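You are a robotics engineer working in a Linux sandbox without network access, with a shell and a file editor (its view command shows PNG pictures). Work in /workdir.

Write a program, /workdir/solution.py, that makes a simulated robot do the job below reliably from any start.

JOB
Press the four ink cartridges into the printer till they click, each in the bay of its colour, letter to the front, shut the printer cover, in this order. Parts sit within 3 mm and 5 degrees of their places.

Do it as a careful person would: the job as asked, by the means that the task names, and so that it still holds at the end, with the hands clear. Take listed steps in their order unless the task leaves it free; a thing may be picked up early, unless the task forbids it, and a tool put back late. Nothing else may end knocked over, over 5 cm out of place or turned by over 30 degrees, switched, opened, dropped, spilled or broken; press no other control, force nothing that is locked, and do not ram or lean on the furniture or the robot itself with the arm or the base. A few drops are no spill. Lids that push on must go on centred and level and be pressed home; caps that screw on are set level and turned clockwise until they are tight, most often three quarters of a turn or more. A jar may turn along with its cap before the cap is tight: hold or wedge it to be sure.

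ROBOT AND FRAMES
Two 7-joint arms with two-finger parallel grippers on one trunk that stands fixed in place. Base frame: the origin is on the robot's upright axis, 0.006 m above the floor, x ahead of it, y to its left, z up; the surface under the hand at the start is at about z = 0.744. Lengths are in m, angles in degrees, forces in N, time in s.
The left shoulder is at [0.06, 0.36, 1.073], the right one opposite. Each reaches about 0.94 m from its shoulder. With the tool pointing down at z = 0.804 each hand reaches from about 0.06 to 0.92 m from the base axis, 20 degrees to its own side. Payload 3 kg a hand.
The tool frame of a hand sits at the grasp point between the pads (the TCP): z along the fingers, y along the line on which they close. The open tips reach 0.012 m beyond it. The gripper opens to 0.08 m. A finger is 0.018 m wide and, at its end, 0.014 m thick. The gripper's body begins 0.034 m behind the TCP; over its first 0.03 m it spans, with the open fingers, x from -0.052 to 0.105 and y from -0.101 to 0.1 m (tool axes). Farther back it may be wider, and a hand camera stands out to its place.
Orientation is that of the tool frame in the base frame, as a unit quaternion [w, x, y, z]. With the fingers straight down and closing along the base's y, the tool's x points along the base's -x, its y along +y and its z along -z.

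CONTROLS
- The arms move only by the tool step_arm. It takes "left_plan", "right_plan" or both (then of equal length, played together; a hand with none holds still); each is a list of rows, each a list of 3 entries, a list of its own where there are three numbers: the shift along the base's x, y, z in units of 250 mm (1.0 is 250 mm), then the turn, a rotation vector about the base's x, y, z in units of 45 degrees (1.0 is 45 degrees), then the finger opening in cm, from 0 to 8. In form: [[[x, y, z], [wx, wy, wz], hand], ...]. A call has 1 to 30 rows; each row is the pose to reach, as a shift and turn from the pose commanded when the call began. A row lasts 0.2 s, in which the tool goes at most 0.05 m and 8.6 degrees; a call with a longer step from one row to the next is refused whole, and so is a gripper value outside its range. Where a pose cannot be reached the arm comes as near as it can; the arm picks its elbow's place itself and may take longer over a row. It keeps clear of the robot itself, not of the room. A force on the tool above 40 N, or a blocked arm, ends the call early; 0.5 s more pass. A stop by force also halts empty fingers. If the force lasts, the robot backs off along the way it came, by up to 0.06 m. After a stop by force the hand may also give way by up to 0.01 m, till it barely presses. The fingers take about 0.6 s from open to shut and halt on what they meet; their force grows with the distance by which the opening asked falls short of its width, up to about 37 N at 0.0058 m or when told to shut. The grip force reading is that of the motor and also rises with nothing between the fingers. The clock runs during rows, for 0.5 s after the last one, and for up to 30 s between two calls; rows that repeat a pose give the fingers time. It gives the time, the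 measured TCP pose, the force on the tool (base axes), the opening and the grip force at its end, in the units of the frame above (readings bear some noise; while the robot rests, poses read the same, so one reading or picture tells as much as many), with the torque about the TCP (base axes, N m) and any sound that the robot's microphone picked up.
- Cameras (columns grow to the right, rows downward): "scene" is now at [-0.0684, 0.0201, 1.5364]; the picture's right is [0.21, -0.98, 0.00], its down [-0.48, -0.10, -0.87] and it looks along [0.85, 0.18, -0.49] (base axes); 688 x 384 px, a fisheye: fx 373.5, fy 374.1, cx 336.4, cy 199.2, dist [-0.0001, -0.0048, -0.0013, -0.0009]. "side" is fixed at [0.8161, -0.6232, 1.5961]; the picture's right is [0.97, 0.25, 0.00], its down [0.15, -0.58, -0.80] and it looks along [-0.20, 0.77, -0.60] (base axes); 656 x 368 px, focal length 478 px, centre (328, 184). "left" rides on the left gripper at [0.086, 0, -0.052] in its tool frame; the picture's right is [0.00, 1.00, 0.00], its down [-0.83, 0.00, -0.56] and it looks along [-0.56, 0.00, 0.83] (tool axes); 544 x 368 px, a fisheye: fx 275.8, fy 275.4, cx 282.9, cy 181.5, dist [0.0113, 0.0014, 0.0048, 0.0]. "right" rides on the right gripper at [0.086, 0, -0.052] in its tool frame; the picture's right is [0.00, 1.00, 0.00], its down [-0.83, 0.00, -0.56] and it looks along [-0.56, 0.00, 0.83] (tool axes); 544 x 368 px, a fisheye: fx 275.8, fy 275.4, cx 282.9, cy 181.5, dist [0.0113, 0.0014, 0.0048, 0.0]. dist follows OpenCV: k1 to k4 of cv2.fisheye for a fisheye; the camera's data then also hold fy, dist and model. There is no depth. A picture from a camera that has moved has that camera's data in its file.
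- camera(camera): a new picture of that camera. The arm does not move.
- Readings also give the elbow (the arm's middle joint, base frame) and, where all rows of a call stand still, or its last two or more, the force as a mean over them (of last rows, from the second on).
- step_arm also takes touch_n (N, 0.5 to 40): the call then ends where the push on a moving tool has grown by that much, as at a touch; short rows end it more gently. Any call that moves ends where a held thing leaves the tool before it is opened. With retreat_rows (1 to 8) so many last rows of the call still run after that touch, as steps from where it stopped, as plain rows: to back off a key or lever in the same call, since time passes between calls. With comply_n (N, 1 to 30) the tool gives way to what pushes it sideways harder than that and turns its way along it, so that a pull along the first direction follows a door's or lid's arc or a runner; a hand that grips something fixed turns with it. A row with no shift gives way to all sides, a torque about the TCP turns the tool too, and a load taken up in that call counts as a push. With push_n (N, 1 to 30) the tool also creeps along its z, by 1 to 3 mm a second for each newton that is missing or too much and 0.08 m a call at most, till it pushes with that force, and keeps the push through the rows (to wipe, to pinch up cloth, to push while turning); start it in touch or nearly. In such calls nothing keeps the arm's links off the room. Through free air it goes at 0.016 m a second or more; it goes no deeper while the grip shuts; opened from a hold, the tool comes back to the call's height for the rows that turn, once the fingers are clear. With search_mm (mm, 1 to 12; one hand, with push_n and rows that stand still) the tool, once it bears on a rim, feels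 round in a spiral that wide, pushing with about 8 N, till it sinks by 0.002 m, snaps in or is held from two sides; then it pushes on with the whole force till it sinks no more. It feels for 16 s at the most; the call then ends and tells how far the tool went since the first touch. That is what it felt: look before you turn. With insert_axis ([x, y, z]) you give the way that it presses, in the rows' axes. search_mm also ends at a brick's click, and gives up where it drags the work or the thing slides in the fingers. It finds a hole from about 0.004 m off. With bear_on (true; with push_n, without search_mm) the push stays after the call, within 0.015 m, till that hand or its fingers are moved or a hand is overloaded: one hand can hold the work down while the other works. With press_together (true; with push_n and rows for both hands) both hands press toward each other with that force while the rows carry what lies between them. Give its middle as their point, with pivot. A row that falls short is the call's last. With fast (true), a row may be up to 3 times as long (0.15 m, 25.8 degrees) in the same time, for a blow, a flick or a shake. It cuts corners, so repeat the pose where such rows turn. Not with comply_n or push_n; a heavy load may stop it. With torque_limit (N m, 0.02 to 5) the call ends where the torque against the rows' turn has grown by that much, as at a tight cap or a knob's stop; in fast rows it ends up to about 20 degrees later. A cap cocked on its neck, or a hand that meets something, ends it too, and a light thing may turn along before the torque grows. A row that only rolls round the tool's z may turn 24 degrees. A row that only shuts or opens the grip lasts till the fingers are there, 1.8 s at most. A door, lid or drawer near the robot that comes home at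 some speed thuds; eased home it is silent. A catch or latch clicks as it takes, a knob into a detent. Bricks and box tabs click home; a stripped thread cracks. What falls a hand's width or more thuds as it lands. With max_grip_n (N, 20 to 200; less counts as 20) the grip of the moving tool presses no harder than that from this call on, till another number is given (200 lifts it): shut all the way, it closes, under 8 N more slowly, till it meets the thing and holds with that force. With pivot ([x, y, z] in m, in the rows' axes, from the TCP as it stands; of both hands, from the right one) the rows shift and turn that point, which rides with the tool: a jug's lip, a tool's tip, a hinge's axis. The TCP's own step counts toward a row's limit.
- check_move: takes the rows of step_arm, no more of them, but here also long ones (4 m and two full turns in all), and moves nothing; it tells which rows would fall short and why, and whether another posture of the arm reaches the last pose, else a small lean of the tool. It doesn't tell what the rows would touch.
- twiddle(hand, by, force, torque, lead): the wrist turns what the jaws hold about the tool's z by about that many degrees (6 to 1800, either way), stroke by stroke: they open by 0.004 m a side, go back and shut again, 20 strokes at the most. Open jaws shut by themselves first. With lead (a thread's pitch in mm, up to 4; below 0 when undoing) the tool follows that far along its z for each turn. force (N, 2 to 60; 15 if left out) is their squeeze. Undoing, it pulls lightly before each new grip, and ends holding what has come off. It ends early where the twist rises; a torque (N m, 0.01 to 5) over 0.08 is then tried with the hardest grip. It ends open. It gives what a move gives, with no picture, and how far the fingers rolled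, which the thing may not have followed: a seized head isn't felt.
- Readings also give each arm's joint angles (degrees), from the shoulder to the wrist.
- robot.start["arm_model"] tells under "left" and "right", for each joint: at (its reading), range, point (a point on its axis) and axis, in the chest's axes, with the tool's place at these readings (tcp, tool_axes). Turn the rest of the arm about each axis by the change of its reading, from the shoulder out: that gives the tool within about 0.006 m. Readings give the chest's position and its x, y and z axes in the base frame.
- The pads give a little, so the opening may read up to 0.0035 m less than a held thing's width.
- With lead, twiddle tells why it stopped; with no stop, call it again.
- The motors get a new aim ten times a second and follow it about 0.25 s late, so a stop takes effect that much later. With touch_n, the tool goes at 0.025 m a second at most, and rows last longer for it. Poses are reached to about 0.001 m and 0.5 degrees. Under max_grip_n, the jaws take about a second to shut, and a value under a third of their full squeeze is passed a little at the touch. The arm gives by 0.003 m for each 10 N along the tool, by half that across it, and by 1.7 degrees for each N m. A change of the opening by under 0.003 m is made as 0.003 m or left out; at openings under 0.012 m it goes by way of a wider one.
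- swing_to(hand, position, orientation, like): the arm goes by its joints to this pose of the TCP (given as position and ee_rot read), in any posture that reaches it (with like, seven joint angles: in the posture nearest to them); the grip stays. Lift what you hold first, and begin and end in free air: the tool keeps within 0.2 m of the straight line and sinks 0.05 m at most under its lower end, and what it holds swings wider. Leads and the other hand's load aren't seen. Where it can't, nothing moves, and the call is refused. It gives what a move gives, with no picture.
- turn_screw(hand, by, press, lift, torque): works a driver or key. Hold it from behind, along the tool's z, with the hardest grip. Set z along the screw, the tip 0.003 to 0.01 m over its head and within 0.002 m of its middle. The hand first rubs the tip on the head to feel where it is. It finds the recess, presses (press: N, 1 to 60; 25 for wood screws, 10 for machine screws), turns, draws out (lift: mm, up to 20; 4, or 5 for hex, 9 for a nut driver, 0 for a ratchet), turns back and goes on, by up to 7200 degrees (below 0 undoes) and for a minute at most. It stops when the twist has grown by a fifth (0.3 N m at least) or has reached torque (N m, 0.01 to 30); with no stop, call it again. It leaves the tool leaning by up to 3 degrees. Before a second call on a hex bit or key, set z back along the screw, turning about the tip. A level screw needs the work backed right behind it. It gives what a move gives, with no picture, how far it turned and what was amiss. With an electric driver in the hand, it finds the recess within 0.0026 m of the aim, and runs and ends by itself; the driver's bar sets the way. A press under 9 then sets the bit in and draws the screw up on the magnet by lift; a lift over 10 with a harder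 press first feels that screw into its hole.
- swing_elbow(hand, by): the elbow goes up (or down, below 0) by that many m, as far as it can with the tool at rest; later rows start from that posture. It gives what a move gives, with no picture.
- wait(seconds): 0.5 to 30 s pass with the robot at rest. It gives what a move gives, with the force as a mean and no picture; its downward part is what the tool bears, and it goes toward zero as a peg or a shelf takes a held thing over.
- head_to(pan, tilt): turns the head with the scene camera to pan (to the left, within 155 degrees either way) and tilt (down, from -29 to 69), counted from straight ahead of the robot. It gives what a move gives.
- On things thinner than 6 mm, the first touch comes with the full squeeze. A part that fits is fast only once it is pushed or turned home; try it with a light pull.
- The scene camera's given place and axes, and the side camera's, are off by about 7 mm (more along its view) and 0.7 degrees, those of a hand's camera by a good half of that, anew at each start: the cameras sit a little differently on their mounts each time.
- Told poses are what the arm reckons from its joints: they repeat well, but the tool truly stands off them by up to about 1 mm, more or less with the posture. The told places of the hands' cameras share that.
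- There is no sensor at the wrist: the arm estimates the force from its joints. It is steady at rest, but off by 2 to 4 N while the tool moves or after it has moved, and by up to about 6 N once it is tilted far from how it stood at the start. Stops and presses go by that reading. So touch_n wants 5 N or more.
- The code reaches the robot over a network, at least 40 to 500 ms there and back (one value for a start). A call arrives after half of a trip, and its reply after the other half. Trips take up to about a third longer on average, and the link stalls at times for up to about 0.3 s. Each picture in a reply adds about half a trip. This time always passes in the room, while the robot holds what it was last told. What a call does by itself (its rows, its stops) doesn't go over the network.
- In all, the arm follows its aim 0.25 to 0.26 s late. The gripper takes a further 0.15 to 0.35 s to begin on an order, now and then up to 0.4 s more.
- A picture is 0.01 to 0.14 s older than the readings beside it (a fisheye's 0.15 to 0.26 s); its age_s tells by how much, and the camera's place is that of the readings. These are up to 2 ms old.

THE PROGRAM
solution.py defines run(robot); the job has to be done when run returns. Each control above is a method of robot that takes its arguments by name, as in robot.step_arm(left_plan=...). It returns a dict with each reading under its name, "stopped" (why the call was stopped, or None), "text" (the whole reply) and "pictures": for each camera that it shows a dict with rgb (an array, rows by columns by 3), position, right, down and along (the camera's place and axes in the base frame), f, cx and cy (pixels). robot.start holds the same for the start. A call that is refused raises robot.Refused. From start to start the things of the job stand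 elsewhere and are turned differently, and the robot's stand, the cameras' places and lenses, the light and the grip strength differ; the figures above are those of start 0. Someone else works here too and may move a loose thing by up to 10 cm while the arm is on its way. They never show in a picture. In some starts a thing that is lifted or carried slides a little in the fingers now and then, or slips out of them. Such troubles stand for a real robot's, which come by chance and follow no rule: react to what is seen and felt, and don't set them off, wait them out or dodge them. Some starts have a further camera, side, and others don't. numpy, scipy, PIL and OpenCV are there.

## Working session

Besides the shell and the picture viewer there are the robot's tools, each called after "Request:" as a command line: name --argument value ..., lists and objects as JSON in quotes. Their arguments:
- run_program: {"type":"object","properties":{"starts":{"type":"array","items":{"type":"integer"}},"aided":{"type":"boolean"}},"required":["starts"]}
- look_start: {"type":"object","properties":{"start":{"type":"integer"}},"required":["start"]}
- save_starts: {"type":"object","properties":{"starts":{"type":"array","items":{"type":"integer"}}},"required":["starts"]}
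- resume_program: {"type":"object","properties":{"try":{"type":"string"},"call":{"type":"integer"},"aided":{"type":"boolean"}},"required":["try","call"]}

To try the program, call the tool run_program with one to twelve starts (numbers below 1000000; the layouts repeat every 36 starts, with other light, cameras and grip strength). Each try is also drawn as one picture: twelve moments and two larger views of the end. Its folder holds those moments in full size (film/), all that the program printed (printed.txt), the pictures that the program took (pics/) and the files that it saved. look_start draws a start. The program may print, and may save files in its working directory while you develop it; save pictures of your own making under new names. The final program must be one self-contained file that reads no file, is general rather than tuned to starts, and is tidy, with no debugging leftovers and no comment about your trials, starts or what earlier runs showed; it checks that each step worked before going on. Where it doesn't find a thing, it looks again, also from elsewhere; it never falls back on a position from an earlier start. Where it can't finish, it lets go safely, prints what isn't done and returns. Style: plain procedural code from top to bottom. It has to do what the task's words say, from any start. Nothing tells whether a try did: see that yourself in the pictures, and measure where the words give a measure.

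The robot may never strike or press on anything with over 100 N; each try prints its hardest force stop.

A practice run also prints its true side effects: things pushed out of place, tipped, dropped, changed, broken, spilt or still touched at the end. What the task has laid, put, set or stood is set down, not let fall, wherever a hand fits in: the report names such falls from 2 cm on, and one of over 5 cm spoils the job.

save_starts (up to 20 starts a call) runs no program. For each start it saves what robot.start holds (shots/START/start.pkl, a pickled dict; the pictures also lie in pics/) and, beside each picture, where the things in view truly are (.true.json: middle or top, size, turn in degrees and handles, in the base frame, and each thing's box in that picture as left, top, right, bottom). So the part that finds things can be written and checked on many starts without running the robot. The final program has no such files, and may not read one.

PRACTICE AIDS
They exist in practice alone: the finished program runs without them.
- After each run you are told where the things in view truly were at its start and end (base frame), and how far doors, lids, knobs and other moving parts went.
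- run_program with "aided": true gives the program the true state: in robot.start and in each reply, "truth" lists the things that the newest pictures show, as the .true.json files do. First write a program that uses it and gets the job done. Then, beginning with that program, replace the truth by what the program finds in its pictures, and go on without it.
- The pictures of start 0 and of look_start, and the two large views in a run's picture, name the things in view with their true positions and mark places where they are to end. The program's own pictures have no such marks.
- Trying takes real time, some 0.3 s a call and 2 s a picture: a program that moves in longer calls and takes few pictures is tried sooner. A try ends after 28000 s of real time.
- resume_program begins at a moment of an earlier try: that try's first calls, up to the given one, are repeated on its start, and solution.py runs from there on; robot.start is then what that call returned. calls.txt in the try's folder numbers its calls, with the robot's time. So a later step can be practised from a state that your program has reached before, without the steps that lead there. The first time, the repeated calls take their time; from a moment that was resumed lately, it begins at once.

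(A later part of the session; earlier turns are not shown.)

```bash
cd /workdir && cat src/c_see.py src/d_find.py
```

```text
# ---------------------------------------------------------------- fitting outlines to pictures

def develop(job, hand, picture, tool, width):
    """A hand camera's picture, white-balanced, with the pose of the tool and of the camera."""
    rgb = cv2.GaussianBlur(picture["rgb"].astype(np.float32), (0, 0), 0.7)
    rgb /= np.percentile(rgb, 75, axis=(0, 1)).astype(np.float32)
    return {"rgb": rgb, "lens": picture, "tool": tool, "width": width, "camera": compose(tool, job["mount"][hand])}


def photograph(job, hand):
    settle(job, hand)
    picture = job["robot"].camera(camera=hand)["pictures"][hand]
    return develop(job, hand, picture, tool_pose(job, hand), grip_width(job, hand))


def project(shot, points):
    """Pixels of points of the base frame in a fisheye picture."""
    lens, seen = shot["lens"], local(shot["camera"], points)
    off_axis = np.hypot(seen[..., 0], seen[..., 1]) + 1e-12
    angle = np.arctan2(off_axis, seen[..., 2])
    scale = angle * np.polyval([*lens["dist"][::-1], 1], angle ** 2) / off_axis
    return seen[..., :2] * scale[..., None] * [lens["f"], lens["fy"]] + [lens["cx"], lens["cy"]]


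def sample(image, pixels, outside=0):
    """The image's values at a two-dimensional array of pixels."""
    return cv2.remap(image, pixels.astype(np.float32), None, cv2.INTER_LINEAR, borderValue=(outside,) * 3)


def edge(start, end, inward, facing, contrast, rim=False):
    """Samples along an edge. Going inward, the colour changes by contrast. A rim counts only as a silhouette."""
    count = max(3, int(np.linalg.norm(np.subtract(end, start)) / 0.003))
    points = np.linspace(start, end, 2 * count + 1)[1::2]
    return np.hstack([points, np.tile(np.r_[inward, facing, contrast, rim], (count, 1))])


def rectangle(middle, half, facing, contrast, rim=False):
    """The four edges of a rectangle that is square to the axes."""
    first, second = np.eye(3)[np.abs(facing) < 0.5]
    sides = [(sign * across, along) for across, along in ((first, second), (second, first)) for sign in (1, -1)]
    return np.vstack([edge(middle - (inward + along) * half, middle - (inward - along) * half,
                           inward, facing, contrast, rim) for inward, along in sides])


def visible(shot, pose, edges):
    toward = unit(local(pose, shot["camera"][0]) - edges[:, :3])
    shown = ((np.sum(toward * edges[:, 6:9], 1) > 0.3 * (1 - edges[:, 12]))
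             & (np.sum(toward * edges[:, 3:6], 1) > edges[:, 12] - 1)
             & (np.abs(np.sum(toward * np.cross(edges[:, 3:6], edges[:, 6:9]), 1)) < 0.95))
    pixels = project(shot, place(pose, edges[:, :3]))
    return edges[shown & np.all((pixels > 8) & (pixels < np.array(shot["rgb"].shape[1::-1]) - 8), 1)]


def nudged(pose, change):
    return compose(pose, (change[:3], turn(change[3:], 1)))


def edge_misses(shot, pose, edges, reach):
    """How far each edge sample lies from the picture's edge, how clear that is, and how the pose moves it."""
    points, inward = edges[:, :3], edges[:, 3:6]
    pixels = project(shot, place(pose, points))
    along = project(shot, place(pose, points + 1e-4 * np.cross(inward, edges[:, 6:9]))) - pixels
    across = unit(along[:, ::-1] * [1, -1])
    across *= np.sign(np.sum(across * (project(shot, place(pose, points + 1e-4 * inward)) - pixels), 1))[:, None]
    steps = np.arange(-reach - 1.5, reach + 1.6, 0.5)
    colours = sample(shot["rgb"], pixels[:, None] + steps[:, None] * across[:, None])
    level = np.einsum("nsc,nc->ns", colours, edges[:, 9:12])
    rise = level[:, 4:] - level[:, :-4]
    best = 1 + np.argmax((rise * np.exp(-0.5 * (steps[2:-2] / reach) ** 2))[:, 1:-1], 1)
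    before, peak, after = (rise[np.arange(len(rise)), best + k] for k in (-1, 0, 1))
    miss = steps[best + 2] + np.clip(0.25 * (after - before) / np.maximum(2 * peak - before - after, 1e-6), -1, 1)
    clear = np.clip(peak / (0.03 + 0.1 * colours.mean((1, 2))) - 0.3, 0, 1)
    slopes = [np.sum((project(shot, place(nudged(pose, step), points)) - pixels) * across, 1) / 1e-5
              for step in 1e-5 * np.eye(6)]
    return miss, clear, np.stack(slopes, 1)


def fit(shots, edges, pose, spread, reaches):
    """Refine a pose, known to within spread (shifts, then turns), seeking its edges within reaches of pixels.

    Returns the pose and the share of the edges that the pictures bear out.
    """
    change, support = np.zeros(6), 0.0
    for reach in reaches:
        now = nudged(pose, change)
        shown = [(shot, visible(shot, now, edges)) for shot in shots]
        found = [edge_misses(shot, now, part, reach) for shot, part in shown if len(part)]
        if not found:
            return pose, 0.0
        miss, clear, slopes = (np.concatenate(part) for part in zip(*found))
        stiffness, step = np.diag(4 / np.square(spread)), np.zeros(6)
        for tolerance in (reach, reach / 2, reach / 4):
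            weighted = slopes.T * clear / (1 + ((miss - slopes @ step) / tolerance) ** 2)
            step = np.linalg.solve(weighted @ slopes + stiffness, weighted @ miss - stiffness @ change)
        change += step
        support = np.mean(clear * (np.abs(miss - slopes @ step) < 1.2))
    return nudged(pose, change), support


def agreement(shots, edges, positions, axes, gap):
    """For each position: the edge samples whose two sides, gap apart, show the contrast, less those that don't."""
    total = np.zeros(len(positions))
    points, inward, facing = (edges[:, k:k + 3] @ axes.T for k in (0, 3, 6))
    step = unit(inward - edges[:, 12:] * facing) * gap / 2
    for shot in shots:
        toward = unit(shot["camera"][0] - positions)
        shown = (toward @ facing.T > 0.3 * (1 - edges[:, 12])) & (toward @ inward.T > edges[:, 12] - 1)
        used = shown.any(0)
        if used.any():
            inner, outer = (sample(shot["rgb"], project(shot, positions[:, None] + side[used]), np.nan)
                            for side in (points + step, points - step))
            rise = np.sum((inner - outer) * edges[used, 9:12], 2) / (0.04 + 0.12 * (inner + outer) @ BRIGHT)
            total += np.nansum((np.tanh(rise) - 0.25) * shown[:, used], 1)
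    return total


def best_poses(shots, edges, positions, orientations, gap, count=1):
    """Of all pairs of a position and an orientation, those that agree best with the pictures."""
    scores = np.array([agreement(shots, edges, positions, axes, gap) for axes in orientations])
    best = []
    while len(best) < count and np.isfinite(scores).any():
        row, column = np.unravel_index(scores.argmax(), scores.shape)
        best.append((positions[column], orientations[row]))
        scores[:, np.linalg.norm(positions - positions[column], axis=1) < 0.011] = -np.inf
    return best


def finger_edges(width):
    """The outline of the dark finger pads, in the tool frame."""
    edges = []
    for side in (1, -1):
        back, front = side * (width / 2 + 0.009), side * (width / 2 + 0.001)
        edges += [edge([0.009, back, -0.005], [0.009, back, 0.01], -side * Y, X, -BRIGHT),
                  edge([0.009, back, -0.005], [-0.009, back, -0.005], -side * Y, -Z, -BRIGHT),
                  edge([0.009, back, 0.01], [0.009, front, 0.01], -Z, X, -BRIGHT),
                  edge([-0.009, back, -0.005], [-0.009, front, -0.005], X, -Z, -BRIGHT)]
    return np.vstack(edges)


def calibrate(job, hand, shots):
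    """Find how the camera sits on the hand from the fingers in its pictures. Returns whether they were seen."""
    mount, edges = job["mount"][hand], finger_edges(shots[0]["width"])
    views = [dict(shot, camera=mount) for shot in shots]
    fingers, = best_poses(views, edges, grid(*[np.arange(-0.014, 0.0141, 0.001)] * 3), [np.eye(3)], 0.002)
    fingers, support = fit(views, edges, fingers, [0.005] * 3 + [0.5] * 3, (3, 2, 2, 2))
    if support < 0.5:
        return False
    job["mount"][hand] = compose(invert(fingers), mount)
    for shot in shots:
        shot["camera"] = compose(shot["tool"], job["mount"][hand])
    return True


# ---------------------------------------------------------------- finding things in pictures

def inked(shots, positions, colour):
    """Which positions have this colour close by in most of the pictures that show them."""
    levels = []
    for shot in shots:
        ink = cv2.dilate(shot["rgb"] @ INK[colour].astype(np.float32), np.ones((7, 7)))
        levels.append(sample(ink, project(shot, positions)[None], np.nan)[0])
    levels = np.array(levels) - (-0.55 if colour == "black" else 0.15)
    return (levels > 0).sum(0) > (levels < 0).sum(0)


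def turned(axes, axis, angles):
    return [turn(axis, angle) @ axes for angle in angles]


def carriage_edges():
    """The colour labels and the dark mouths of the bays, from the middle of the magenta label."""
    edges = []
    for colour, y in BAY_Y.items():
        label = (y - BAY_Y["magenta"]) * Y
        edges += [rectangle(label, [0.009, 0.011, 0], Z, BRIGHT),
                  rectangle(label, [0.0077, 0.0097, 0], Z, INK[colour]),
                  rectangle(label - LABEL_X * X, [0.023, 0.008, 0], Z, -2 * BRIGHT)]
    return np.vstack(edges)


def find_carriage(shot):
    """The pose of the magenta label on the carriage, and the share of the carriage's edges borne out."""
    spots = grid(np.arange(0.45, 1.0, 0.004), np.arange(-0.65, 0.25, 0.004), [DESK + HINGE_HEIGHT + CARRIAGE[2]])
    edges = carriage_edges()
    guesses = best_poses([shot], edges[::2], spots[inked([shot], spots, "magenta")],
                         turned(np.eye(3), Z, range(-32, 33, 4)), 0.005, 3)
    fits = [fit([shot], edges, guess, [0.01] * 3 + [0.1, 0.1, 5], (3, 2, 2, 2)) for guess in guesses]
    return max(fits, key=lambda result: result[1], default=(None, 0.0))


@functools.cache
def cartridge_edges(colour):
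    """The body's silhouette, the white letter plate on its front and, counting thrice, the white label on its top."""
    rims = np.vstack([rectangle(facing * HALF, HALF, facing, INK[colour], True) for facing in (X, -X, Y, -Y, Z, -Z)])
    rims[:, 2] = np.maximum(rims[:, 2], CHAMFER - HALF[2])
    beside_label = (rims[:, 2] > HALF[2] - 0.003) & (rims[:, 0] > -0.007)
    paper = np.maximum(-INK[colour], -0.2)
    plate = rectangle([-HALF[0], 0, 0.015], [0, 0.0064, 0.0064], -X, paper)
    label = rectangle([LABEL_MIDDLE, 0, HALF[2]], [0.0127, 0.0065, 0], Z, paper)
    return np.vstack([rims[~beside_label], plate, label, label, label])


def right_way_round(shots, edges, pose):
    """Of the poses with the same silhouette or the same place of the label, the one that agrees best."""
    alike = [pose] + [compose(pose, (np.zeros(3), turn(axis, 180))) for axis in (X, Y, Z)]
    alike.append(compose(pose, (2 * LABEL_MIDDLE * X, turn(Z, 180))))
    return max(alike, key=lambda other: agreement(shots, edges, other[0][None], other[1], 0.003)[0])


def half_height(axes):
    return np.abs(axes[2]) @ HALF


def colours_at(shot, pose, points):
    return sample(shot["rgb"], project(shot, place(pose, points))[None], 1)[0]


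def is_ink(rgb, colour):
    """Which of these picture colours are those of the cartridge's plastic."""
    bright = rgb @ BRIGHT
    strengths = {name: rgb @ weights / (0.2 + bright) for name, weights in INK.items()}
    strongest = np.max(list(strengths.values()), 0)
    if colour == "black":
        return (strongest < 0.2) & (bright < 0.55)
    return (strongest > 0.16) & (strengths[colour] == strongest)


def likeness(shots, colour, pose):
    """From 0 to 1: whether the colour fills the outline and ends there, and whether an upturned side is plain."""
    edges, inside, outside, blemish = cartridge_edges(colour), [], [], []
    for shot in shots:
        rims = visible(shot, pose, edges[edges[:, 12] > 0])
        if len(rims) > 15:
            inner, outer = (colours_at(shot, pose, rims[:, :3] + by * (rims[:, 3:6] - rims[:, 6:9])) for by in (0.002, -0.0025))
            inside.append(is_ink(inner, colour).mean())
            outside.append((is_ink(outer, colour) & (outer @ BRIGHT < 1.3 * inner @ BRIGHT)).mean())
            side = grid(np.linspace(-0.7, 0.7, 6), [np.sign(pose[1][2, 1])], np.linspace(-0.7, 0.7, 7)) * HALF
            low, high = np.percentile(colours_at(shot, pose, side) @ BRIGHT, [8, 92])
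            blemish.append((high - low) / (high + 0.1) * (abs(pose[1][2, 1]) > 0.7))
    if not inside:
        return 0.0
    return min(1, np.mean(inside) / 0.7) * (1 - 0.5 * np.mean(outside)) * np.interp(min(blemish), [0.2, 0.5], [1, 0.3])


def refine_resting(shots, colour, pose, reach):
    """Fit a resting cartridge within reach of a guess. Returns its pose and its merit, from 0 to 1."""
    steps, edges = np.linspace(-reach, reach, int(reach / 0.0008)), cartridge_edges(colour)
    pose, = best_poses(shots, edges[::2], pose[0] + grid(steps, steps, [0]),
                       turned(pose[1], Z, range(-12, 13, 4)), 0.003)
    upward = np.abs(pose[1][2])
    spread = np.r_[0.006 - 0.005 * upward, 0.1 + 8 * upward]
    pose, _ = fit(shots, edges, pose, spread, (3, 2))
    pose, support = fit(shots, edges, right_way_round(shots, edges, pose), spread, (3, 2, 2))
    return pose, support * likeness(shots, colour, pose)


def find_cartridge(job, colour):
    """The likeliest pose of a cartridge, resting on any face on the desk or in the holder, and its merit."""
    spots = grid(np.arange(-0.46, 0.2, 0.005), np.arange(-0.36, 0.7, 0.005), [-HINGE_HEIGHT])
    spots = place(job["printer"], spots[(spots[:, 0] < -0.16) | (np.abs(spots[:, 1]) > 0.18)])
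    for position in [pose[0] for pose in job["cartridges"].values()] + job["ruled out"][colour]:
        spots = spots[np.linalg.norm((spots - position)[:, :2], axis=1) > 0.014]
    shots, edges, found = job["shots"], cartridge_edges(colour), []
    for rest, trust in ((np.eye(3), 1), (turn(X, 90), 1), (turn(Y, 90), 0.7), (turn(X, 180), 0.7)):
        middles = spots + (half_height(rest) + 0.7 * HOLDER_FLOOR * (rest[2, 2] == 1)) * Z
        for guess in best_poses(shots, edges[::3], middles[inked(shots, middles, colour)],
                                turned(rest, Z, range(0, 360, 15)), 0.005, 3):
            pose, merit = refine_resting(shots, colour, guess, 0.005)
            found.append((pose, trust * merit))
    LOG("found", colour, *[(np.round(local(job["printer"], p[0]) * 1000).tolist(), round(float(m), 2)) for p, m in sorted(found, key=lambda r: -r[1])[:2]]); job["dev"] = found
    return max(found, key=lambda result: result[1], default=(None, 0.0))


def find_held(shot, colour, held):
    """The pose in the tool's frame of a held cartridge, which may have slid or turned between the pads, or None."""
    view, edges = dict(shot, camera=compose(invert(shot["tool"]), shot["camera"])), cartridge_edges(colour)
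    steps, closing = np.arange(-0.015, 0.0151, 0.0015), np.abs(held[1][1])
    guesses, found = [held], []
    for spin in turned(np.eye(3), Y, range(-36, 37, 12)):
        guesses += best_poses([view], edges[::2], spin @ held[0] + grid(steps, [0], steps),
                              turned(spin @ held[1], Y, (-4, 0, 4)), 0.002)
    for guess in guesses:
        pose, support = fit([view], edges, right_way_round([view], edges, guess),
                            np.r_[0.005 - 0.003 * closing, 1 + 8 * closing], (4, 3, 2, 2, 2))
        merit = support * likeness([shot], colour, compose(shot["tool"], pose))
        found.append((pose, merit - 5 * np.linalg.norm(pose[0] - held[0])))
    pose, merit = max(found, key=lambda result: result[1])
    LOG("held", colour, (pose[0] - held[0]) * 1000, turn_vector(pose[1] @ held[1].T), round(merit, 2))
    return pose if merit > 0.35 else None


def cluttered(shots, points):
    """Which points no picture shows against the bare desk, so that something may stand there."""
    free = np.zeros(len(points), bool)
    for shot in shots:
        free |= sample(shot["bare"], project(shot, points)[None])[0] > 0.5
    return ~free
```

```bash
cd /workdir && cat src/e_way.py src/f_look.py src/g_plan.py
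```

```text
# ---------------------------------------------------------------- keeping clear

def box_points(low, high):
    """Points on the surface of a box."""
    points = grid(*[np.linspace(a, b, int(abs(b - a) / 0.014) + 2) for a, b in zip(low, high)])
    return points[np.any(np.isclose(points, low) | np.isclose(points, high), 1)]


@functools.cache
def hand_points(opening):
    """Points on the hand in the tool frame: body, plug box, camera, its stalk, wrist and fingers."""
    boxes = [([-0.022, -0.103, -0.12], [0.022, 0.103, -0.034]), ([-0.052, -0.035, -0.09], [-0.025, 0.035, -0.044]),
             ([0.075, -0.02, -0.085], [0.107, 0.02, -0.05]), ([0.025, -0.01, -0.1], [0.075, 0.01, -0.075]),
             ([-0.06, -0.06, -0.25], [0.06, 0.06, -0.12])]
    for side in (1, -1):
        inner = side * opening / 2
        boxes += [([-0.009, inner, -0.006], [0.009, inner + side * 0.014, TIP]),
                  ([-0.009, inner + side * 0.01, -0.02], [0.009, inner + side * 0.02, -0.012]),
                  ([-0.009, inner + side * 0.015, -0.034], [0.009, inner + side * 0.026, -0.021])]
    return np.vstack([box_points(low, high) for low, high in boxes])


def cover_pose(job, angle):
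    """The cover's frame: the printer's, turned with the cover, which reaches out along its -x."""
    return compose(job["printer"], (np.zeros(3), turn(Y, angle)))


def obstacles(job, spared=None, margin=0.008):
    """Boxes to keep out of, as pairs of a pose and half sizes: printer, desk, cover and cartridges."""
    boxes = [(compose(job["printer"], (PRINTER_MIDDLE, np.eye(3))), PRINTER_HALF + margin),
             (compose(job["printer"], ([0, 0, -HINGE_HEIGHT - 0.1], np.eye(3))), [1, 1, 0.101])]
    for angle in job["cover"]:
        boxes.append((compose(cover_pose(job, angle), ([-TAB_LENGTH / 2, 0, 0], np.eye(3))), [0.095, 0.15, 0.016]))
    return boxes + [(pose, HALF + 0.001) for colour, pose in job["cartridges"].items() if colour != spared]


def is_clear(boxes, points):
    return not any(np.all(np.abs(local(pose, points)) < half, -1).any() for pose, half in boxes)


def can_take(job, hand, poses, points, boxes):
    """Which tool poses the arm reaches with the given points of the hand, and its wrist, clear of the boxes."""
    angles, joints, good = arm_postures(job, hand, poses)
    wide = [(pose, np.add(half, 0.06)) for pose, half in boxes]
    for k in np.flatnonzero(good):
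        good[k] = is_clear(boxes, place(poses[k], points)) and is_clear(wide, joints[k, 3:])
    return good, angles


def round_the_front(job, poses):
    """The same way, bent so that it leads along the printer's front instead of across its top."""
    first, last = local(job["printer"], [poses[0][0], poses[-1][0]])
    corners = place(job["printer"], [first, np.minimum(first, [-0.33, 9, 9]), np.minimum(last, [-0.33, 9, 9]), last])
    return [(np.array([(1 - t) ** 3, 3 * t * (1 - t) ** 2, 3 * t ** 2 * (1 - t), t ** 3]) @ corners, axes)
            for t, (_, axes) in zip(np.linspace(0, 1, len(poses)), poses)]


def route(job, hand, start, goal, points, boxes):
    """Row poses that go up, across and down to the goal without touching anything, or None."""
    for bent, height in itertools.product((bool(job["held"]), not job["held"]), (0.008, 0.04, 0.08, 0.14, 0.22, -0.055)):
        ends = [shifted(pose, max(0, job["printer"][0][2] + height - place(pose, points)[:, 2].min()) * Z)
                for pose in (start, goal)]
        across = [ends[0], *swinging(job, hand, *ends)]
        rows = [start]
        for pose in [*(round_the_front(job, across) if bent else across), goal]:
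            rows += straight(rows[-1], pose, 0.2)
        good, angles = can_take(job, hand, rows[1:], points, boxes)
        if good[2:].all() and np.abs(np.diff(angles, axis=0)).max() < 60:
            return rows[1:]
    return None


def travel(job, hand, goal):
    """Take the hand, and what it holds, through free air to the goal."""
    other = "left" if hand == "right" else "right"
    if job["out"] == other:
        park(job, other)
    points, held = hand_points(max(job["opening"][hand], round(grip_width(job, hand), 2))), job["held"]
    if held:
        points = np.vstack([points, place(held, box_points(-HALF, HALF))])
    start = job["aim"][hand]
    rows = route(job, hand, start, goal, points, obstacles(job)) if job["printer"] else swinging(job, hand, start, goal)
    if rows is None:
        raise Trouble(f"no free way for the {hand} hand")
    job["out"] = hand
    stopped = follow(job, hand, rows)
    if stopped:
        raise Trouble(f"the {hand} hand was stopped on its way ({stopped})")


def park(job, hand):
    travel(job, hand, (shoulder(job, hand) + [0.33, 0.04 * SIDE[hand], 0.06], DOWN))
    job["out"] = None


def viewpoint(job, hand, target, height):
    """A tool pose within reach whose camera looks at the target from that far above it."""
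    bearing = turn(Z, heading(target - shoulder(job, hand)))
    poses = []
    for back in np.arange(0.2 * height, 0.5, 0.03):
        axes = bearing @ turn(Y, 22 - np.degrees(np.arctan2(back, height))) @ DOWN
        poses.append((target + height * Z - back * bearing[:, 0] - axes @ LENS, axes))
    good, _ = can_take(job, hand, poses, hand_points(0.08), obstacles(job) if job["printer"] else [])
    return poses[good.argmax()] if good.any() else None


# ---------------------------------------------------------------- looking round

def desk_view(shot):
    """The picture without the rows in which the fingers stand, and with a mask of the bare desk."""
    rgb = shot["rgb"][:int(project(shot, place(shot["tool"], [0.009, 0.04, TIP]))[1])]
    bright = rgb.mean(2)
    smooth = cv2.morphologyEx(bright, cv2.MORPH_GRADIENT, np.ones((3, 3))) < 0.1
    bare = (smooth & (bright > 0.55) & (np.ptp(rgb, axis=2) < 0.15)).astype(np.float32)
    return dict(shot, rgb=rgb, bare=cv2.morphologyEx(bare, cv2.MORPH_OPEN, np.ones((15, 15))))


def find_printer(job):
    """Find the carriage from high up, then measure it from close by."""
    park(job, "left")
    to_label = CARRIAGE + [LABEL_X, BAY_Y["magenta"], 0], np.eye(3)
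    for x, y in ((0.7, -0.25), (0.7, -0.1), (0.7, -0.4), (0.55, -0.25), (0.85, -0.25)):
        job["printer"] = None
        travel(job, "right", viewpoint(job, "right", np.array([x, y, DESK + 0.1]), 0.36))
        shots = [photograph(job, "right")]
        label, support = find_carriage(shots[0]) if calibrate(job, "right", shots) else (None, 0)
        if support < 0.6:
            continue
        job["printer"] = compose(label, invert(to_label))
        for height in (0.1, 0.025):
            travel(job, "right", compose(job["printer"], ([-0.085, CARRIAGE[1], height], DOWN)))
            shots.append(photograph(job, "right"))
        calibrate(job, "right", shots)
        label, support = fit(shots[1:], carriage_edges(), label, [0.01] * 3 + [0.05, 0.05, 5], (8, 5, 3, 2, 2))
        if support > 0.6:
            job["printer"] = place(label, -to_label[0]), turn(Z, heading(label[1][:, 0]))
            return
    raise Trouble("the printer's carriage was not found")


def survey(job, targets, height):
    """Pictures of places on the desk, given in the printer's frame, each by the nearer hand."""
    shots = {hand: [] for hand in SIDE}
    for x, y in targets:
        hand = "left" if y > 0.1 else "right"
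        pose = viewpoint(job, hand, place(job["printer"], [x, y, -HINGE_HEIGHT]), height)
        if pose:
            job["opening"][hand] = 0.08
            travel(job, hand, pose)
            shots[hand].append(photograph(job, hand))
    if shots["left"] and not calibrate(job, "left", shots["left"]):
        raise Trouble("the left camera does not see the fingers")
    job["shots"] = [desk_view(shot) for hand in SIDE for shot in shots[hand]]


def look_for(job, colours):
    """Find these cartridges, looking from ever more places. A doubtful find counts only for want of a better one."""
    near = [(-0.12, 0.23), (-0.12, 0.4), (-0.25, 0.27)]
    wide = [(-0.1, -0.28), (-0.28, -0.15), (-0.26, 0.03), (-0.28, 0.2), (-0.3, 0.42), (-0.1, 0.55), (-0.08, 0.33), (0.08, 0.28)]
    doubtful = {}
    for targets, height in ((near, 0.28), (wide, 0.3)):
        missing = [colour for colour in reversed(colours) if colour not in job["cartridges"]]
        if missing:
            survey(job, targets, height)
        for colour in missing:
            pose, merit = find_cartridge(job, colour)
            if merit > 0.36:
                (job["cartridges"] if merit > 0.52 else doubtful)[colour] = pose
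    job["cartridges"] = doubtful | job["cartridges"]


# ---------------------------------------------------------------- choosing grips

def desk_height(job):
    return job["printer"][0][2] - HINGE_HEIGHT


def bay_pose(job, colour, depth):
    """The pose of a cartridge whose foot is this deep in its bay."""
    return compose(job["printer"], (CARRIAGE + [0, BAY_Y[colour], HALF[2] - depth], np.eye(3)))


def fits_bay(hand, held):
    """Whether the right hand has the cartridge by the top of its wide faces, letter toward the camera."""
    return (hand == "right" and np.all(np.abs(turn_vector(held[1] @ DOWN)) < [4, 15, 4])
            and np.all(np.abs(place(held, HALF[2] * Z) + 0.001 * Z) < [0.012, 0.003, 0.0065]))


def opening_for(held):
    return round(min(0.08, 2.4 * np.abs(held[1][1]) @ HALF + 0.006), 3)


def grips(pose, twists, tilts):
    """Ways to take a resting cartridge from above: the tool pose, the quarter turn to give it, and a cost.

    The hand may lean about the line on which it shuts. Twisting or tilting that line sets the pads askew.
    """
    found = []
    level = np.argsort(np.abs(pose[1][2]))[:2]
    bottom, top = pose[0][2] - half_height(pose[1]), pose[0][2] + half_height(pose[1])
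    for closing, lengthwise in (level, level[::-1]):
        for sign, lean, twist, tilt in grid((1, -1), range(-54, 55, 6), twists, tilts):
            across = turn(Z, twist) @ unit(sign * pose[1][:, closing] * [1, 1, 0])
            axes = turn(across, lean) @ np.stack([np.cross(Z, across), across, -Z], 1) @ turn(X, tilt)
            lowest = bottom + np.abs(axes[2]) @ [0.009, HALF[closing] + 0.023, TIP] + 0.002
            cost = abs(lean) / 150 + abs(twist) / 20 + abs(tilt) / 7
            for height in {max(lowest, top - 0.004), max(lowest, top - 0.014)}:
                found.append(((np.r_[pose[0][:2], height], axes), 0, cost + 20 * (height - top)))
            roll = -90 * np.sign(lean)
            if abs(lean) > 20 and not twist and moves_left(turn(across, roll) @ pose[1]) < moves_left(pose[1]):
                end = pose[0] + (HALF[lengthwise] - 0.013) * np.sign(lean) * np.cross(across, Z)
                found.append(((np.r_[end[:2], max(lowest, top - 0.014)], axes), roll, cost))
    return found


def clutter_cost(job, tool, opening):
    """A measure of how much of the hand may be among other things on the desk."""
    points = hand_points(opening)
    points = place(tool, points[points[:, 2] < -0.035])
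    points = points[points[:, 2] < desk_height(job) + 0.08]
    below = points * [1, 1, 0] + desk_height(job) * Z
    cost = 0.02 * (cluttered(job["shots"], points) & cluttered(job["shots"], below)).sum() if len(points) else 0
    tips = place(tool, grid((-0.009, 0.009), (-opening / 2 - 0.014, opening / 2 + 0.014), [TIP]))
    return cost + 0.1 * (cluttered(job["shots"], tips) & (tips[:, 2] < desk_height(job) + 0.025)).sum()


def free_spot(job, colour):
    """A bare place on the desk in front of the printer, which both hands reach well."""
    spots = place(job["printer"], grid(np.arange(-0.4, -0.27, 0.02), np.arange(-0.1, 0.45, 0.02), [-HINGE_HEIGHT]))
    patch = grid(*[np.arange(-0.06, 0.061, 0.02)] * 2, [0.01])
    costs = np.linalg.norm(spots[:, :2] - [0.45, 0], axis=1)
    costs += cluttered(job["shots"], (spots[:, None] + patch).reshape(-1, 3)).reshape(len(spots), -1).mean(1) * 3
    others = [pose[0] for other, pose in job["cartridges"].items() if other != colour]
    for position in others + list(place(job["printer"], grid([-0.16], np.arange(-0.18, 0.19, 0.04), [0]))):
        costs += np.maximum(0, 0.17 - np.linalg.norm((spots - position)[:, :2], axis=1))
    return spots[costs.argmin()]


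def resting_place(job, hand, colour, start, held, roll):
    """A pose on the free desk in which the hand, now at start, can leave the cartridge after a roll, or None."""
    level = squared(start[1] @ turn(Y, roll) @ held[1], Z)
    middle = free_spot(job, colour) + half_height(level) * Z
    poses = [(middle, spun) for spun in turned(level, Z, range(0, 360, 15))]
    tools = [compose(pose, invert(held)) for pose in poses]
    opening, boxes = opening_for(held), obstacles(job, colour)
    good, angles = can_take(job, hand, tools, hand_points(opening), boxes)
    to_face_robot = Z if moves_left(level) == 2 else -X
    robot = unit(np.array([-1, -0.6 * np.sign(middle[1]), 0]))
    costs = {k: clutter_cost(job, tools[k], opening) + angle_between(poses[k][1] @ to_face_robot, robot) / 150
             + np.abs(angles[k, [2, 4]]).sum() / 200 + abs(angles[k, 6] + 45) / 400 for k in np.flatnonzero(good)}
    for k in sorted(costs, key=costs.get)[:8]:
        if route(job, hand, start, shifted(tools[k], 0.02 * Z), hand_points(opening), boxes):
            return poses[k]
    return None


def moves_left(axes):
    """How often a cartridge must still be picked up when it rests like this on the free desk."""
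    return 2 - round(axes[2, 2])


def usable_grips(job, colour, candidates):
    """Those grips that a hand reaches and has room for, as (hand, tool pose, quarter turn), the best first."""
    pose, options = job["cartridges"][colour], []
    per_move = 4 if np.linalg.norm(pose[0] - free_spot(job, colour)) < 0.06 else 1.2
    roomy, tight = obstacles(job, colour), obstacles(job, colour, 0)
    tools = [candidate[0] for candidate in candidates]
    for hand in SIDE:
        angles, _, reached = arm_postures(job, hand, tools)
        reached &= arm_postures(job, hand, [shifted(tool, HOVER * Z) for tool in tools])[2]
        for (tool, roll, cost), joints in itertools.compress(zip(candidates, angles), reached):
            held = compose(invert(tool), pose)
            points = place(tool, hand_points(opening_for(held)))
            failed = any(np.allclose(tool[0], tried[0], atol=0.008) and np.allclose(tool[1], tried[1], atol=0.15)
                         for tried in job["failed grips"])
            if failed or not is_clear(tight, points) or not is_clear(roomy, points + HOVER * Z):
                continue
            if not fits_bay(hand, held):
                cost += per_move * moves_left(turn(tool[1][:, 1], roll) @ pose[1])
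            cost += clutter_cost(job, tool, opening_for(held)) + 1.5 * (not is_clear(roomy, points))
            cost += max(0, 65 - joints[3]) / 100 + abs(joints[6] + 45) / 2000 + 0.05 * (hand != "right")
            options.append((cost, (hand, tool, roll)))
    return [grip for _, grip in sorted(options, key=lambda option: option[0])]


def choose_grip(job, colour):
    """The hand, the tool pose and the quarter turn that bring the cartridge nearest to its bay."""
    pose = job["cartridges"][colour]
    for twists, tilts in (([0], [0]), (range(-30, 46, 15), range(-14, 15, 7))):
        for hand, tool, roll in usable_grips(job, colour, grips(pose, twists, tilts))[:30]:
            held = compose(invert(tool), pose)
            if fits_bay(hand, held) or resting_place(job, hand, colour, shifted(tool, HOVER * Z), held, roll):
                LOG("grip", colour, hand, roll, fits_bay(hand, held), local(job["printer"], pose[0]) * 1000, "up", pose[1][2], "closing", held[1][1], "tool up", tool[1][2])
                return hand, tool, roll
    job["failed grips"] = []
    raise Trouble(f"no hand can take the {colour} cartridge where it is")
```

```bash
cd /workdir && cat src/h_carry.py src/j_cover.py src/w_run.py src/y_debug.py; cat sub.py lg.sh vw.py
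```

```text
# ---------------------------------------------------------------- moving cartridges

def look_down_at(job, hand, colour):
    """Measure a resting cartridge from the hand that hovers over it. Returns how far off it was."""
    before = job["cartridges"][colour]
    pose, merit = refine_resting([photograph(job, hand)], colour, before, 0.016)
    LOG("hover", colour, (pose[0] - before[0]) * 1000, turn_vector(pose[1] @ before[1].T), round(merit, 2))
    if merit < 0.4:
        job["ruled out"][colour].append(before[0])
        raise Trouble(f"the {colour} cartridge is no longer where it was seen")
    job["cartridges"][colour] = np.r_[pose[0][:2], before[0][2]], squared(pose[1], Z)
    return np.linalg.norm(place(pose, np.diag(HALF)) - place(before, np.diag(HALF)), axis=1).max()


def look_in_hand(job, hand, colour):
    """Measure how the cartridge sits between the fingers. Returns whether it was made out."""
    held = find_held(photograph(job, hand), colour, job["held"])
    job["held"] = held or job["held"]
    return held is not None


def let_go(job, hand):
    opening, job["held"] = max(opening_for(job["held"]), min(0.08, grip_width(job, hand) + 0.008)), None
    set_fingers(job, hand, opening)
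    lift(job, hand, 0.045)


def pick_up(job, colour):
    """Take a cartridge and lift it. Returns the hand and the quarter turn that it is to give the cartridge."""
    for _ in range(3):
        hand, tool, roll = choose_grip(job, colour)
        held = compose(invert(tool), job["cartridges"][colour])
        job["opening"][hand] = 0.08
        travel(job, hand, shifted(tool, HOVER * Z))
        if look_down_at(job, hand, colour) < 0.007:
            break
    else:
        raise Trouble(f"the {colour} cartridge does not stay where it is seen")
    tool = compose(job["cartridges"][colour], invert(held))
    move(job, hand, shifted(tool, HOVER * Z))
    set_fingers(job, hand, opening_for(held))
    left = lower(job, hand, tool)
    if left < 0.005:
        set_fingers(job, hand, 0)
    LOG("shut", round(left * 1000, 1), grip_width(job, hand), job["reading"][hand + "_grip_force"], job["reading"][hand + "_force"])
    if not 0.012 < grip_width(job, hand) < opening_for(held) - 0.003:
        job["failed grips"].append(tool)
        set_fingers(job, hand, opening_for(held))
        raise Trouble(f"the fingers did not get hold of the {colour} cartridge")
    job["held"] = held
    del job["cartridges"][colour]
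    if lift(job, hand, HOVER + 0.005):
        raise Trouble(f"the hand was stopped while lifting the {colour} cartridge")
    return hand, roll


def set_down(job, hand, colour, roll):
    """Leave the held cartridge on the free desk, where it can be taken in a better grip."""
    for _ in range(3):
        planned = job["held"]
        pose = resting_place(job, hand, colour, job["aim"][hand], planned, roll)
        if pose is None:
            raise Trouble(f"there is no place to set the {colour} cartridge down")
        travel(job, hand, compose(shifted(pose, 0.02 * Z), invert(planned)))
        seen, roll = look_in_hand(job, hand, colour), 0
        if np.linalg.norm(turn_vector(job["held"][1] @ planned[1].T)) < 8:
            break
    left = lower(job, hand, compose(shifted(pose, -(0.002 if seen else 0.015) * Z), invert(job["held"])), 0.015)
    LOG("set", round(left * 1000, 1), job["reading"][hand + "_force"])
    let_go(job, hand)
    if not seen:
        raise Trouble(f"the {colour} cartridge was not made out in the hand")
    job["cartridges"][colour] = pose


def off_bay(job, colour):
    """For the held cartridge's foot: its depth in the bay and its distance from the bay's axis; and its slant."""
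    pose = compose(invert(bay_pose(job, colour, 0)), compose(tool_pose(job, "right"), job["held"]))
    foot = place(pose, -HALF[2] * Z)
    return -HALF[2] - foot[2], np.linalg.norm(foot[:2]), np.linalg.norm(turn_vector(pose[1]))


def put_in_bay(job, colour):
    """Set the held cartridge into the mouth of its bay. Returns False, still holding it, if it needs another grip."""
    travel(job, "right", compose(bay_pose(job, colour, -0.035), invert(job["held"])))
    job["heard"] = ""
    lowest = place(job["printer"], CARRIAGE)[2] + SEATED + TIP + 0.001
    for _ in range(8):
        if not look_in_hand(job, "right", colour):
            break
        depth, aside, slant = off_bay(job, colour)
        LOG("off bay", round(depth * 1000, 1), round(aside * 1000, 1), round(slant, 1))
        if depth > 0.004 and aside < 0.003 and slant < 5:
            let_go(job, "right")
            return True
        if not fits_bay("right", job["held"]):
            break
        over = compose(bay_pose(job, colour, -0.004), invert(job["held"]))
        if depth > -0.002:
            lift(job, "right", depth + 0.008)
        move(job, "right", (np.r_[over[0][:2], job["aim"]["right"][0][2]], over[1]))
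        if -0.007 < depth < -0.002:
            lower(job, "right", (np.r_[over[0][:2], lowest], over[1]), 0.012)
            if off_bay(job, colour)[0] < 0.003:
                follow(job, "right", [job["aim"]["right"]] * 3, push_n=6, search_mm=3, insert_axis=[0, 0, -1])
                LOG("searched", off_bay(job, colour))
        elif lower(job, "right", over) > 0.012:
            lift(job, "right", 0.03)
            raise Trouble(f"something is in the way over the {colour} bay")
    lift(job, "right", 0.06)
    return False


def press(job, tool):
    """Press down with the right hand, ever more firmly, on what is home at this tool pose. Returns whether it is."""
    start = job["aim"]["right"]
    for beyond in (0.004, 0.008, 0.012, 0.016):
        stopped = move(job, "right", shifted(tool, -beyond * Z), 0.012, touch_n=34)
        height = tool_pose(job, "right")[0][2] - tool[0][2]
        clicked = "snap" in job["heard"] or "click" in job["heard"]
        LOG("press", job["heard"], round(height * 1000, 1), job["reading"]["right_force"])
        if clicked or stopped:
            break
    move(job, "right", start)
    return -0.003 < height < (0.004 if clicked else 0.001)


def latch(job, colour):
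    """Press a cartridge that stands in its bay until it clicks."""
    tool = compose(job["printer"], (CARRIAGE + [0, BAY_Y[colour], SEATED + TIP], DOWN))
    set_fingers(job, "right", 0)
    move(job, "right", shifted(tool, 0.025 * Z))
    if not press(job, tool):
        raise Trouble(f"the {colour} cartridge did not click into its bay")
    job["seated"].append(colour)


# ---------------------------------------------------------------- the cover

def cover_angle(job):
    """How far the cover stands open, from the white notice on its inner face, or None if that is not to be seen."""
    notice = rectangle([-0.084, 0, -0.002], [0.036, 0.102, 0], -Z, BRIGHT)
    angles = np.arange(50, 135, 0.5)
    job["opening"]["right"] = 0.08
    for x, lean in ((-0.08, 8), (-0.24, 25)):
        travel(job, "right", compose(job["printer"], ([x, CARRIAGE[1], 0.21], turn(Y, -lean) @ DOWN)))
        shot = photograph(job, "right")
        scores = [agreement([shot], notice, job["printer"][0][None], cover_pose(job, angle)[1], 0.005)[0] for angle in angles]
        LOG("cover", angles[np.argmax(scores)], round(max(scores)), len(notice))
        if max(scores) > 0.25 * len(notice):
            return angles[np.argmax(scores)]
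    return None


def pulling(job, angle, lean):
    """Row poses in which the farther of the open fingers hooks behind the cover's top edge and brings it down."""
    first = turn(Y, angle) @ (-COVER_LENGTH * X) + 0.014 * X + turn(Y, -lean) @ (-0.022 * Z)
    begin = np.degrees(np.arctan2(first[2], -first[0]))
    rows = []
    for now in np.linspace(begin, 8, 45):
        radius = np.interp(now, [begin - 40, begin], [0.13, np.linalg.norm(first)])
        axes = turn(Y, -lean * np.interp(now, [30, begin], [0, 1])) @ turn(Z, 90) @ DOWN
        hook = turn(Y, now) @ (-radius * X) - 0.085 * Y
        rows.append(compose(job["printer"], (hook - axes @ [0, -0.04, TIP], axes)))
    return rows


def shut_cover(job):
    """Pull the cover down and press it until it clicks."""
    angle = cover_angle(job) or 75
    job["cover"] = [angle]
    for lean in range(0, 37, 6):
        rows = pulling(job, angle, lean)
        if arm_postures(job, "right", [shifted(rows[0], 0.07 * Z), *rows])[2].all():
            break
    else:
        raise Trouble("the cover is out of reach")
    travel(job, "right", shifted(rows[0], 0.07 * Z))
    if lower(job, "right", rows[0]) > 0.008:
        raise Trouble("the finger did not get behind the cover")
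    job["heard"], job["cover"] = "", range(0, 131, 10)
    if follow(job, "right", rows):
        raise Trouble("the cover did not come down")
    LOG("pulled", lean, job["heard"], job["reading"]["right_force"])
    lift(job, "right", 0.03)
    tool = compose(job["printer"], ([-0.145, 0, TIP], turn(Z, 90) @ DOWN))
    job["opening"]["right"] = 0
    move(job, "right", shifted(tool, 0.045 * Z))
    if not press(job, tool):
        raise Trouble("the cover did not click shut")
    job["cover"] = []


# ---------------------------------------------------------------- the job

def load_cartridge(job, colour):
    """Bring a cartridge into its bay, setting it down on the way as often as it needs a better grip."""
    job["colour"] = colour
    for _ in range(5):
        hand, roll = pick_up(job, colour)
        if fits_bay(hand, job["held"]) and put_in_bay(job, colour):
            latch(job, colour)
            return
        set_down(job, hand, colour, roll)
    raise Trouble(f"the {colour} cartridge could not be brought into a good grip")


def load_cartridges(job):
    """Load all that are still out: those that gave no trouble first, standing before lying, outer before inner."""
    job["cartridges"] = {}
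    look_for(job, [colour for colour in BAY_Y if colour not in job["seated"]])
    ranks = {colour: (job["setbacks"].count(colour) // 2, moves_left(pose[1]), -local(job["printer"], pose[0])[1])
             for colour, pose in job["cartridges"].items()}
    for colour in sorted(ranks, key=ranks.get):
        load_cartridge(job, colour)
    for colour in BAY_Y:
        if colour not in job["seated"]:
            job["colour"], job["ruled out"][colour] = colour, []
            raise Trouble(f"the {colour} cartridge was not found")


def free_hand(job):
    """After a setback: raise the hand that is out, and set down what it still holds."""
    if job["out"]:
        lift(job, job["out"], 0.06)
    if job["held"]:
        set_down(job, job["out"], job["colour"], 0)


def run(robot):
    job = new_job(robot)
    while job["cover"] and len(job["setbacks"]) < 10:
        try:
            free_hand(job)
            if not job["printer"]:
                find_printer(job)
            load_cartridges(job)
            shut_cover(job)
        except (Trouble, robot.Refused) as trouble:
            LOG("TROUBLE", trouble)
            job["setbacks"].append(job["colour"])
    try:
        free_hand(job)
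        park(job, job["out"] or "right")
    except (Trouble, robot.Refused) as trouble:
        print(trouble)
    for colour in BAY_Y:
        if colour not in job["seated"]:
            print(f"Not done: the {colour} cartridge is not in its bay.")
    print("Not done: the cover is not shut." if job["cover"] else "Done.")


# ---------------------------------------------------------------- development only
import pickle, inspect, time
np.set_printoptions(precision=1, suppress=True, linewidth=200)
_count = [0]
_last = {}
_photograph, _note = photograph, note
def LOG(*a):
    with open('log.txt', 'a') as f: print(round(_last.get('clock', 0)), f'#{_count[0] - 1}', *a, file=f)
def note(job, reply):
    _last['clock'] = reply['clock']
    if reply['stopped'] or reply.get('heard'): LOG('  !', reply['stopped'], reply.get('heard'))
    _note(job, reply)
def photograph(job, hand):
    shot = _photograph(job, hand)
    who = inspect.stack()[1].function
    pickle.dump({'pic': shot['lens'], 'pose': shot['tool'], 'w': shot['width'], 'hand': hand,
                 'job': {k: v for k, v in job.items() if k not in ('robot', 'shots', 'reading')}},
                open(f'{_count[0]:02d}_{who}.pkl', 'wb'))
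    _count[0] += 1
    return shot
def sub(f,a,b):
    f='/workdir/src/'+f+'.py'; s=open(f).read(); assert s.count(a)==1,(f,a,s.count(a)); open(f,'w').write(s.replace(a,b))
def cut(f,a,b,new):
    f='/workdir/src/'+f+'.py'; s=open(f).read(); i=s.index(a); j=s.index(b,i) if b else len(s); open(f,'w').write(s[:i]+new+s[j:])
#!/bin/bash
# lg.sh run start [from-clock] [to-clock]
awk -v a=${3:-0} -v b=${4:-99999} '$1>=a && $1<=b' /workdir/runs/$1_start$2/log.txt | sed -E 's/stopped in row ([0-9]+) \((left|right) hand\): /row\1 /; s/the force on the tool changed by as much as was asked; the commanded pose now lies on the row.s line, as far along as the tool got/TOUCH/; s/; the commanded pose is now the measured one//; s/ +/ /g' | grep -v '! row[0-9]* TOUCH' | cut -c1-170
from dev import *
import dev
ims=[]
for a in sys.argv[2:]:
    s,n=a.split(':'); sh=loadrun(f'runs/{sys.argv[1]}_start{s}',f'{int(n):02d}_*')[0]; job=sh['job']; items=[]
    if job['held']: items.append((compose(sh['tool'],job['held']),cartridge_edges('cyan')))
    items+=[(p,cartridge_edges(c)) for c,p in job['cartridges'].items()]
    ims.append(overlay(sh,items,1,None,a+' '+sh['file'].split('_',2)[-1][:-4]))
tile(ims,3)
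```

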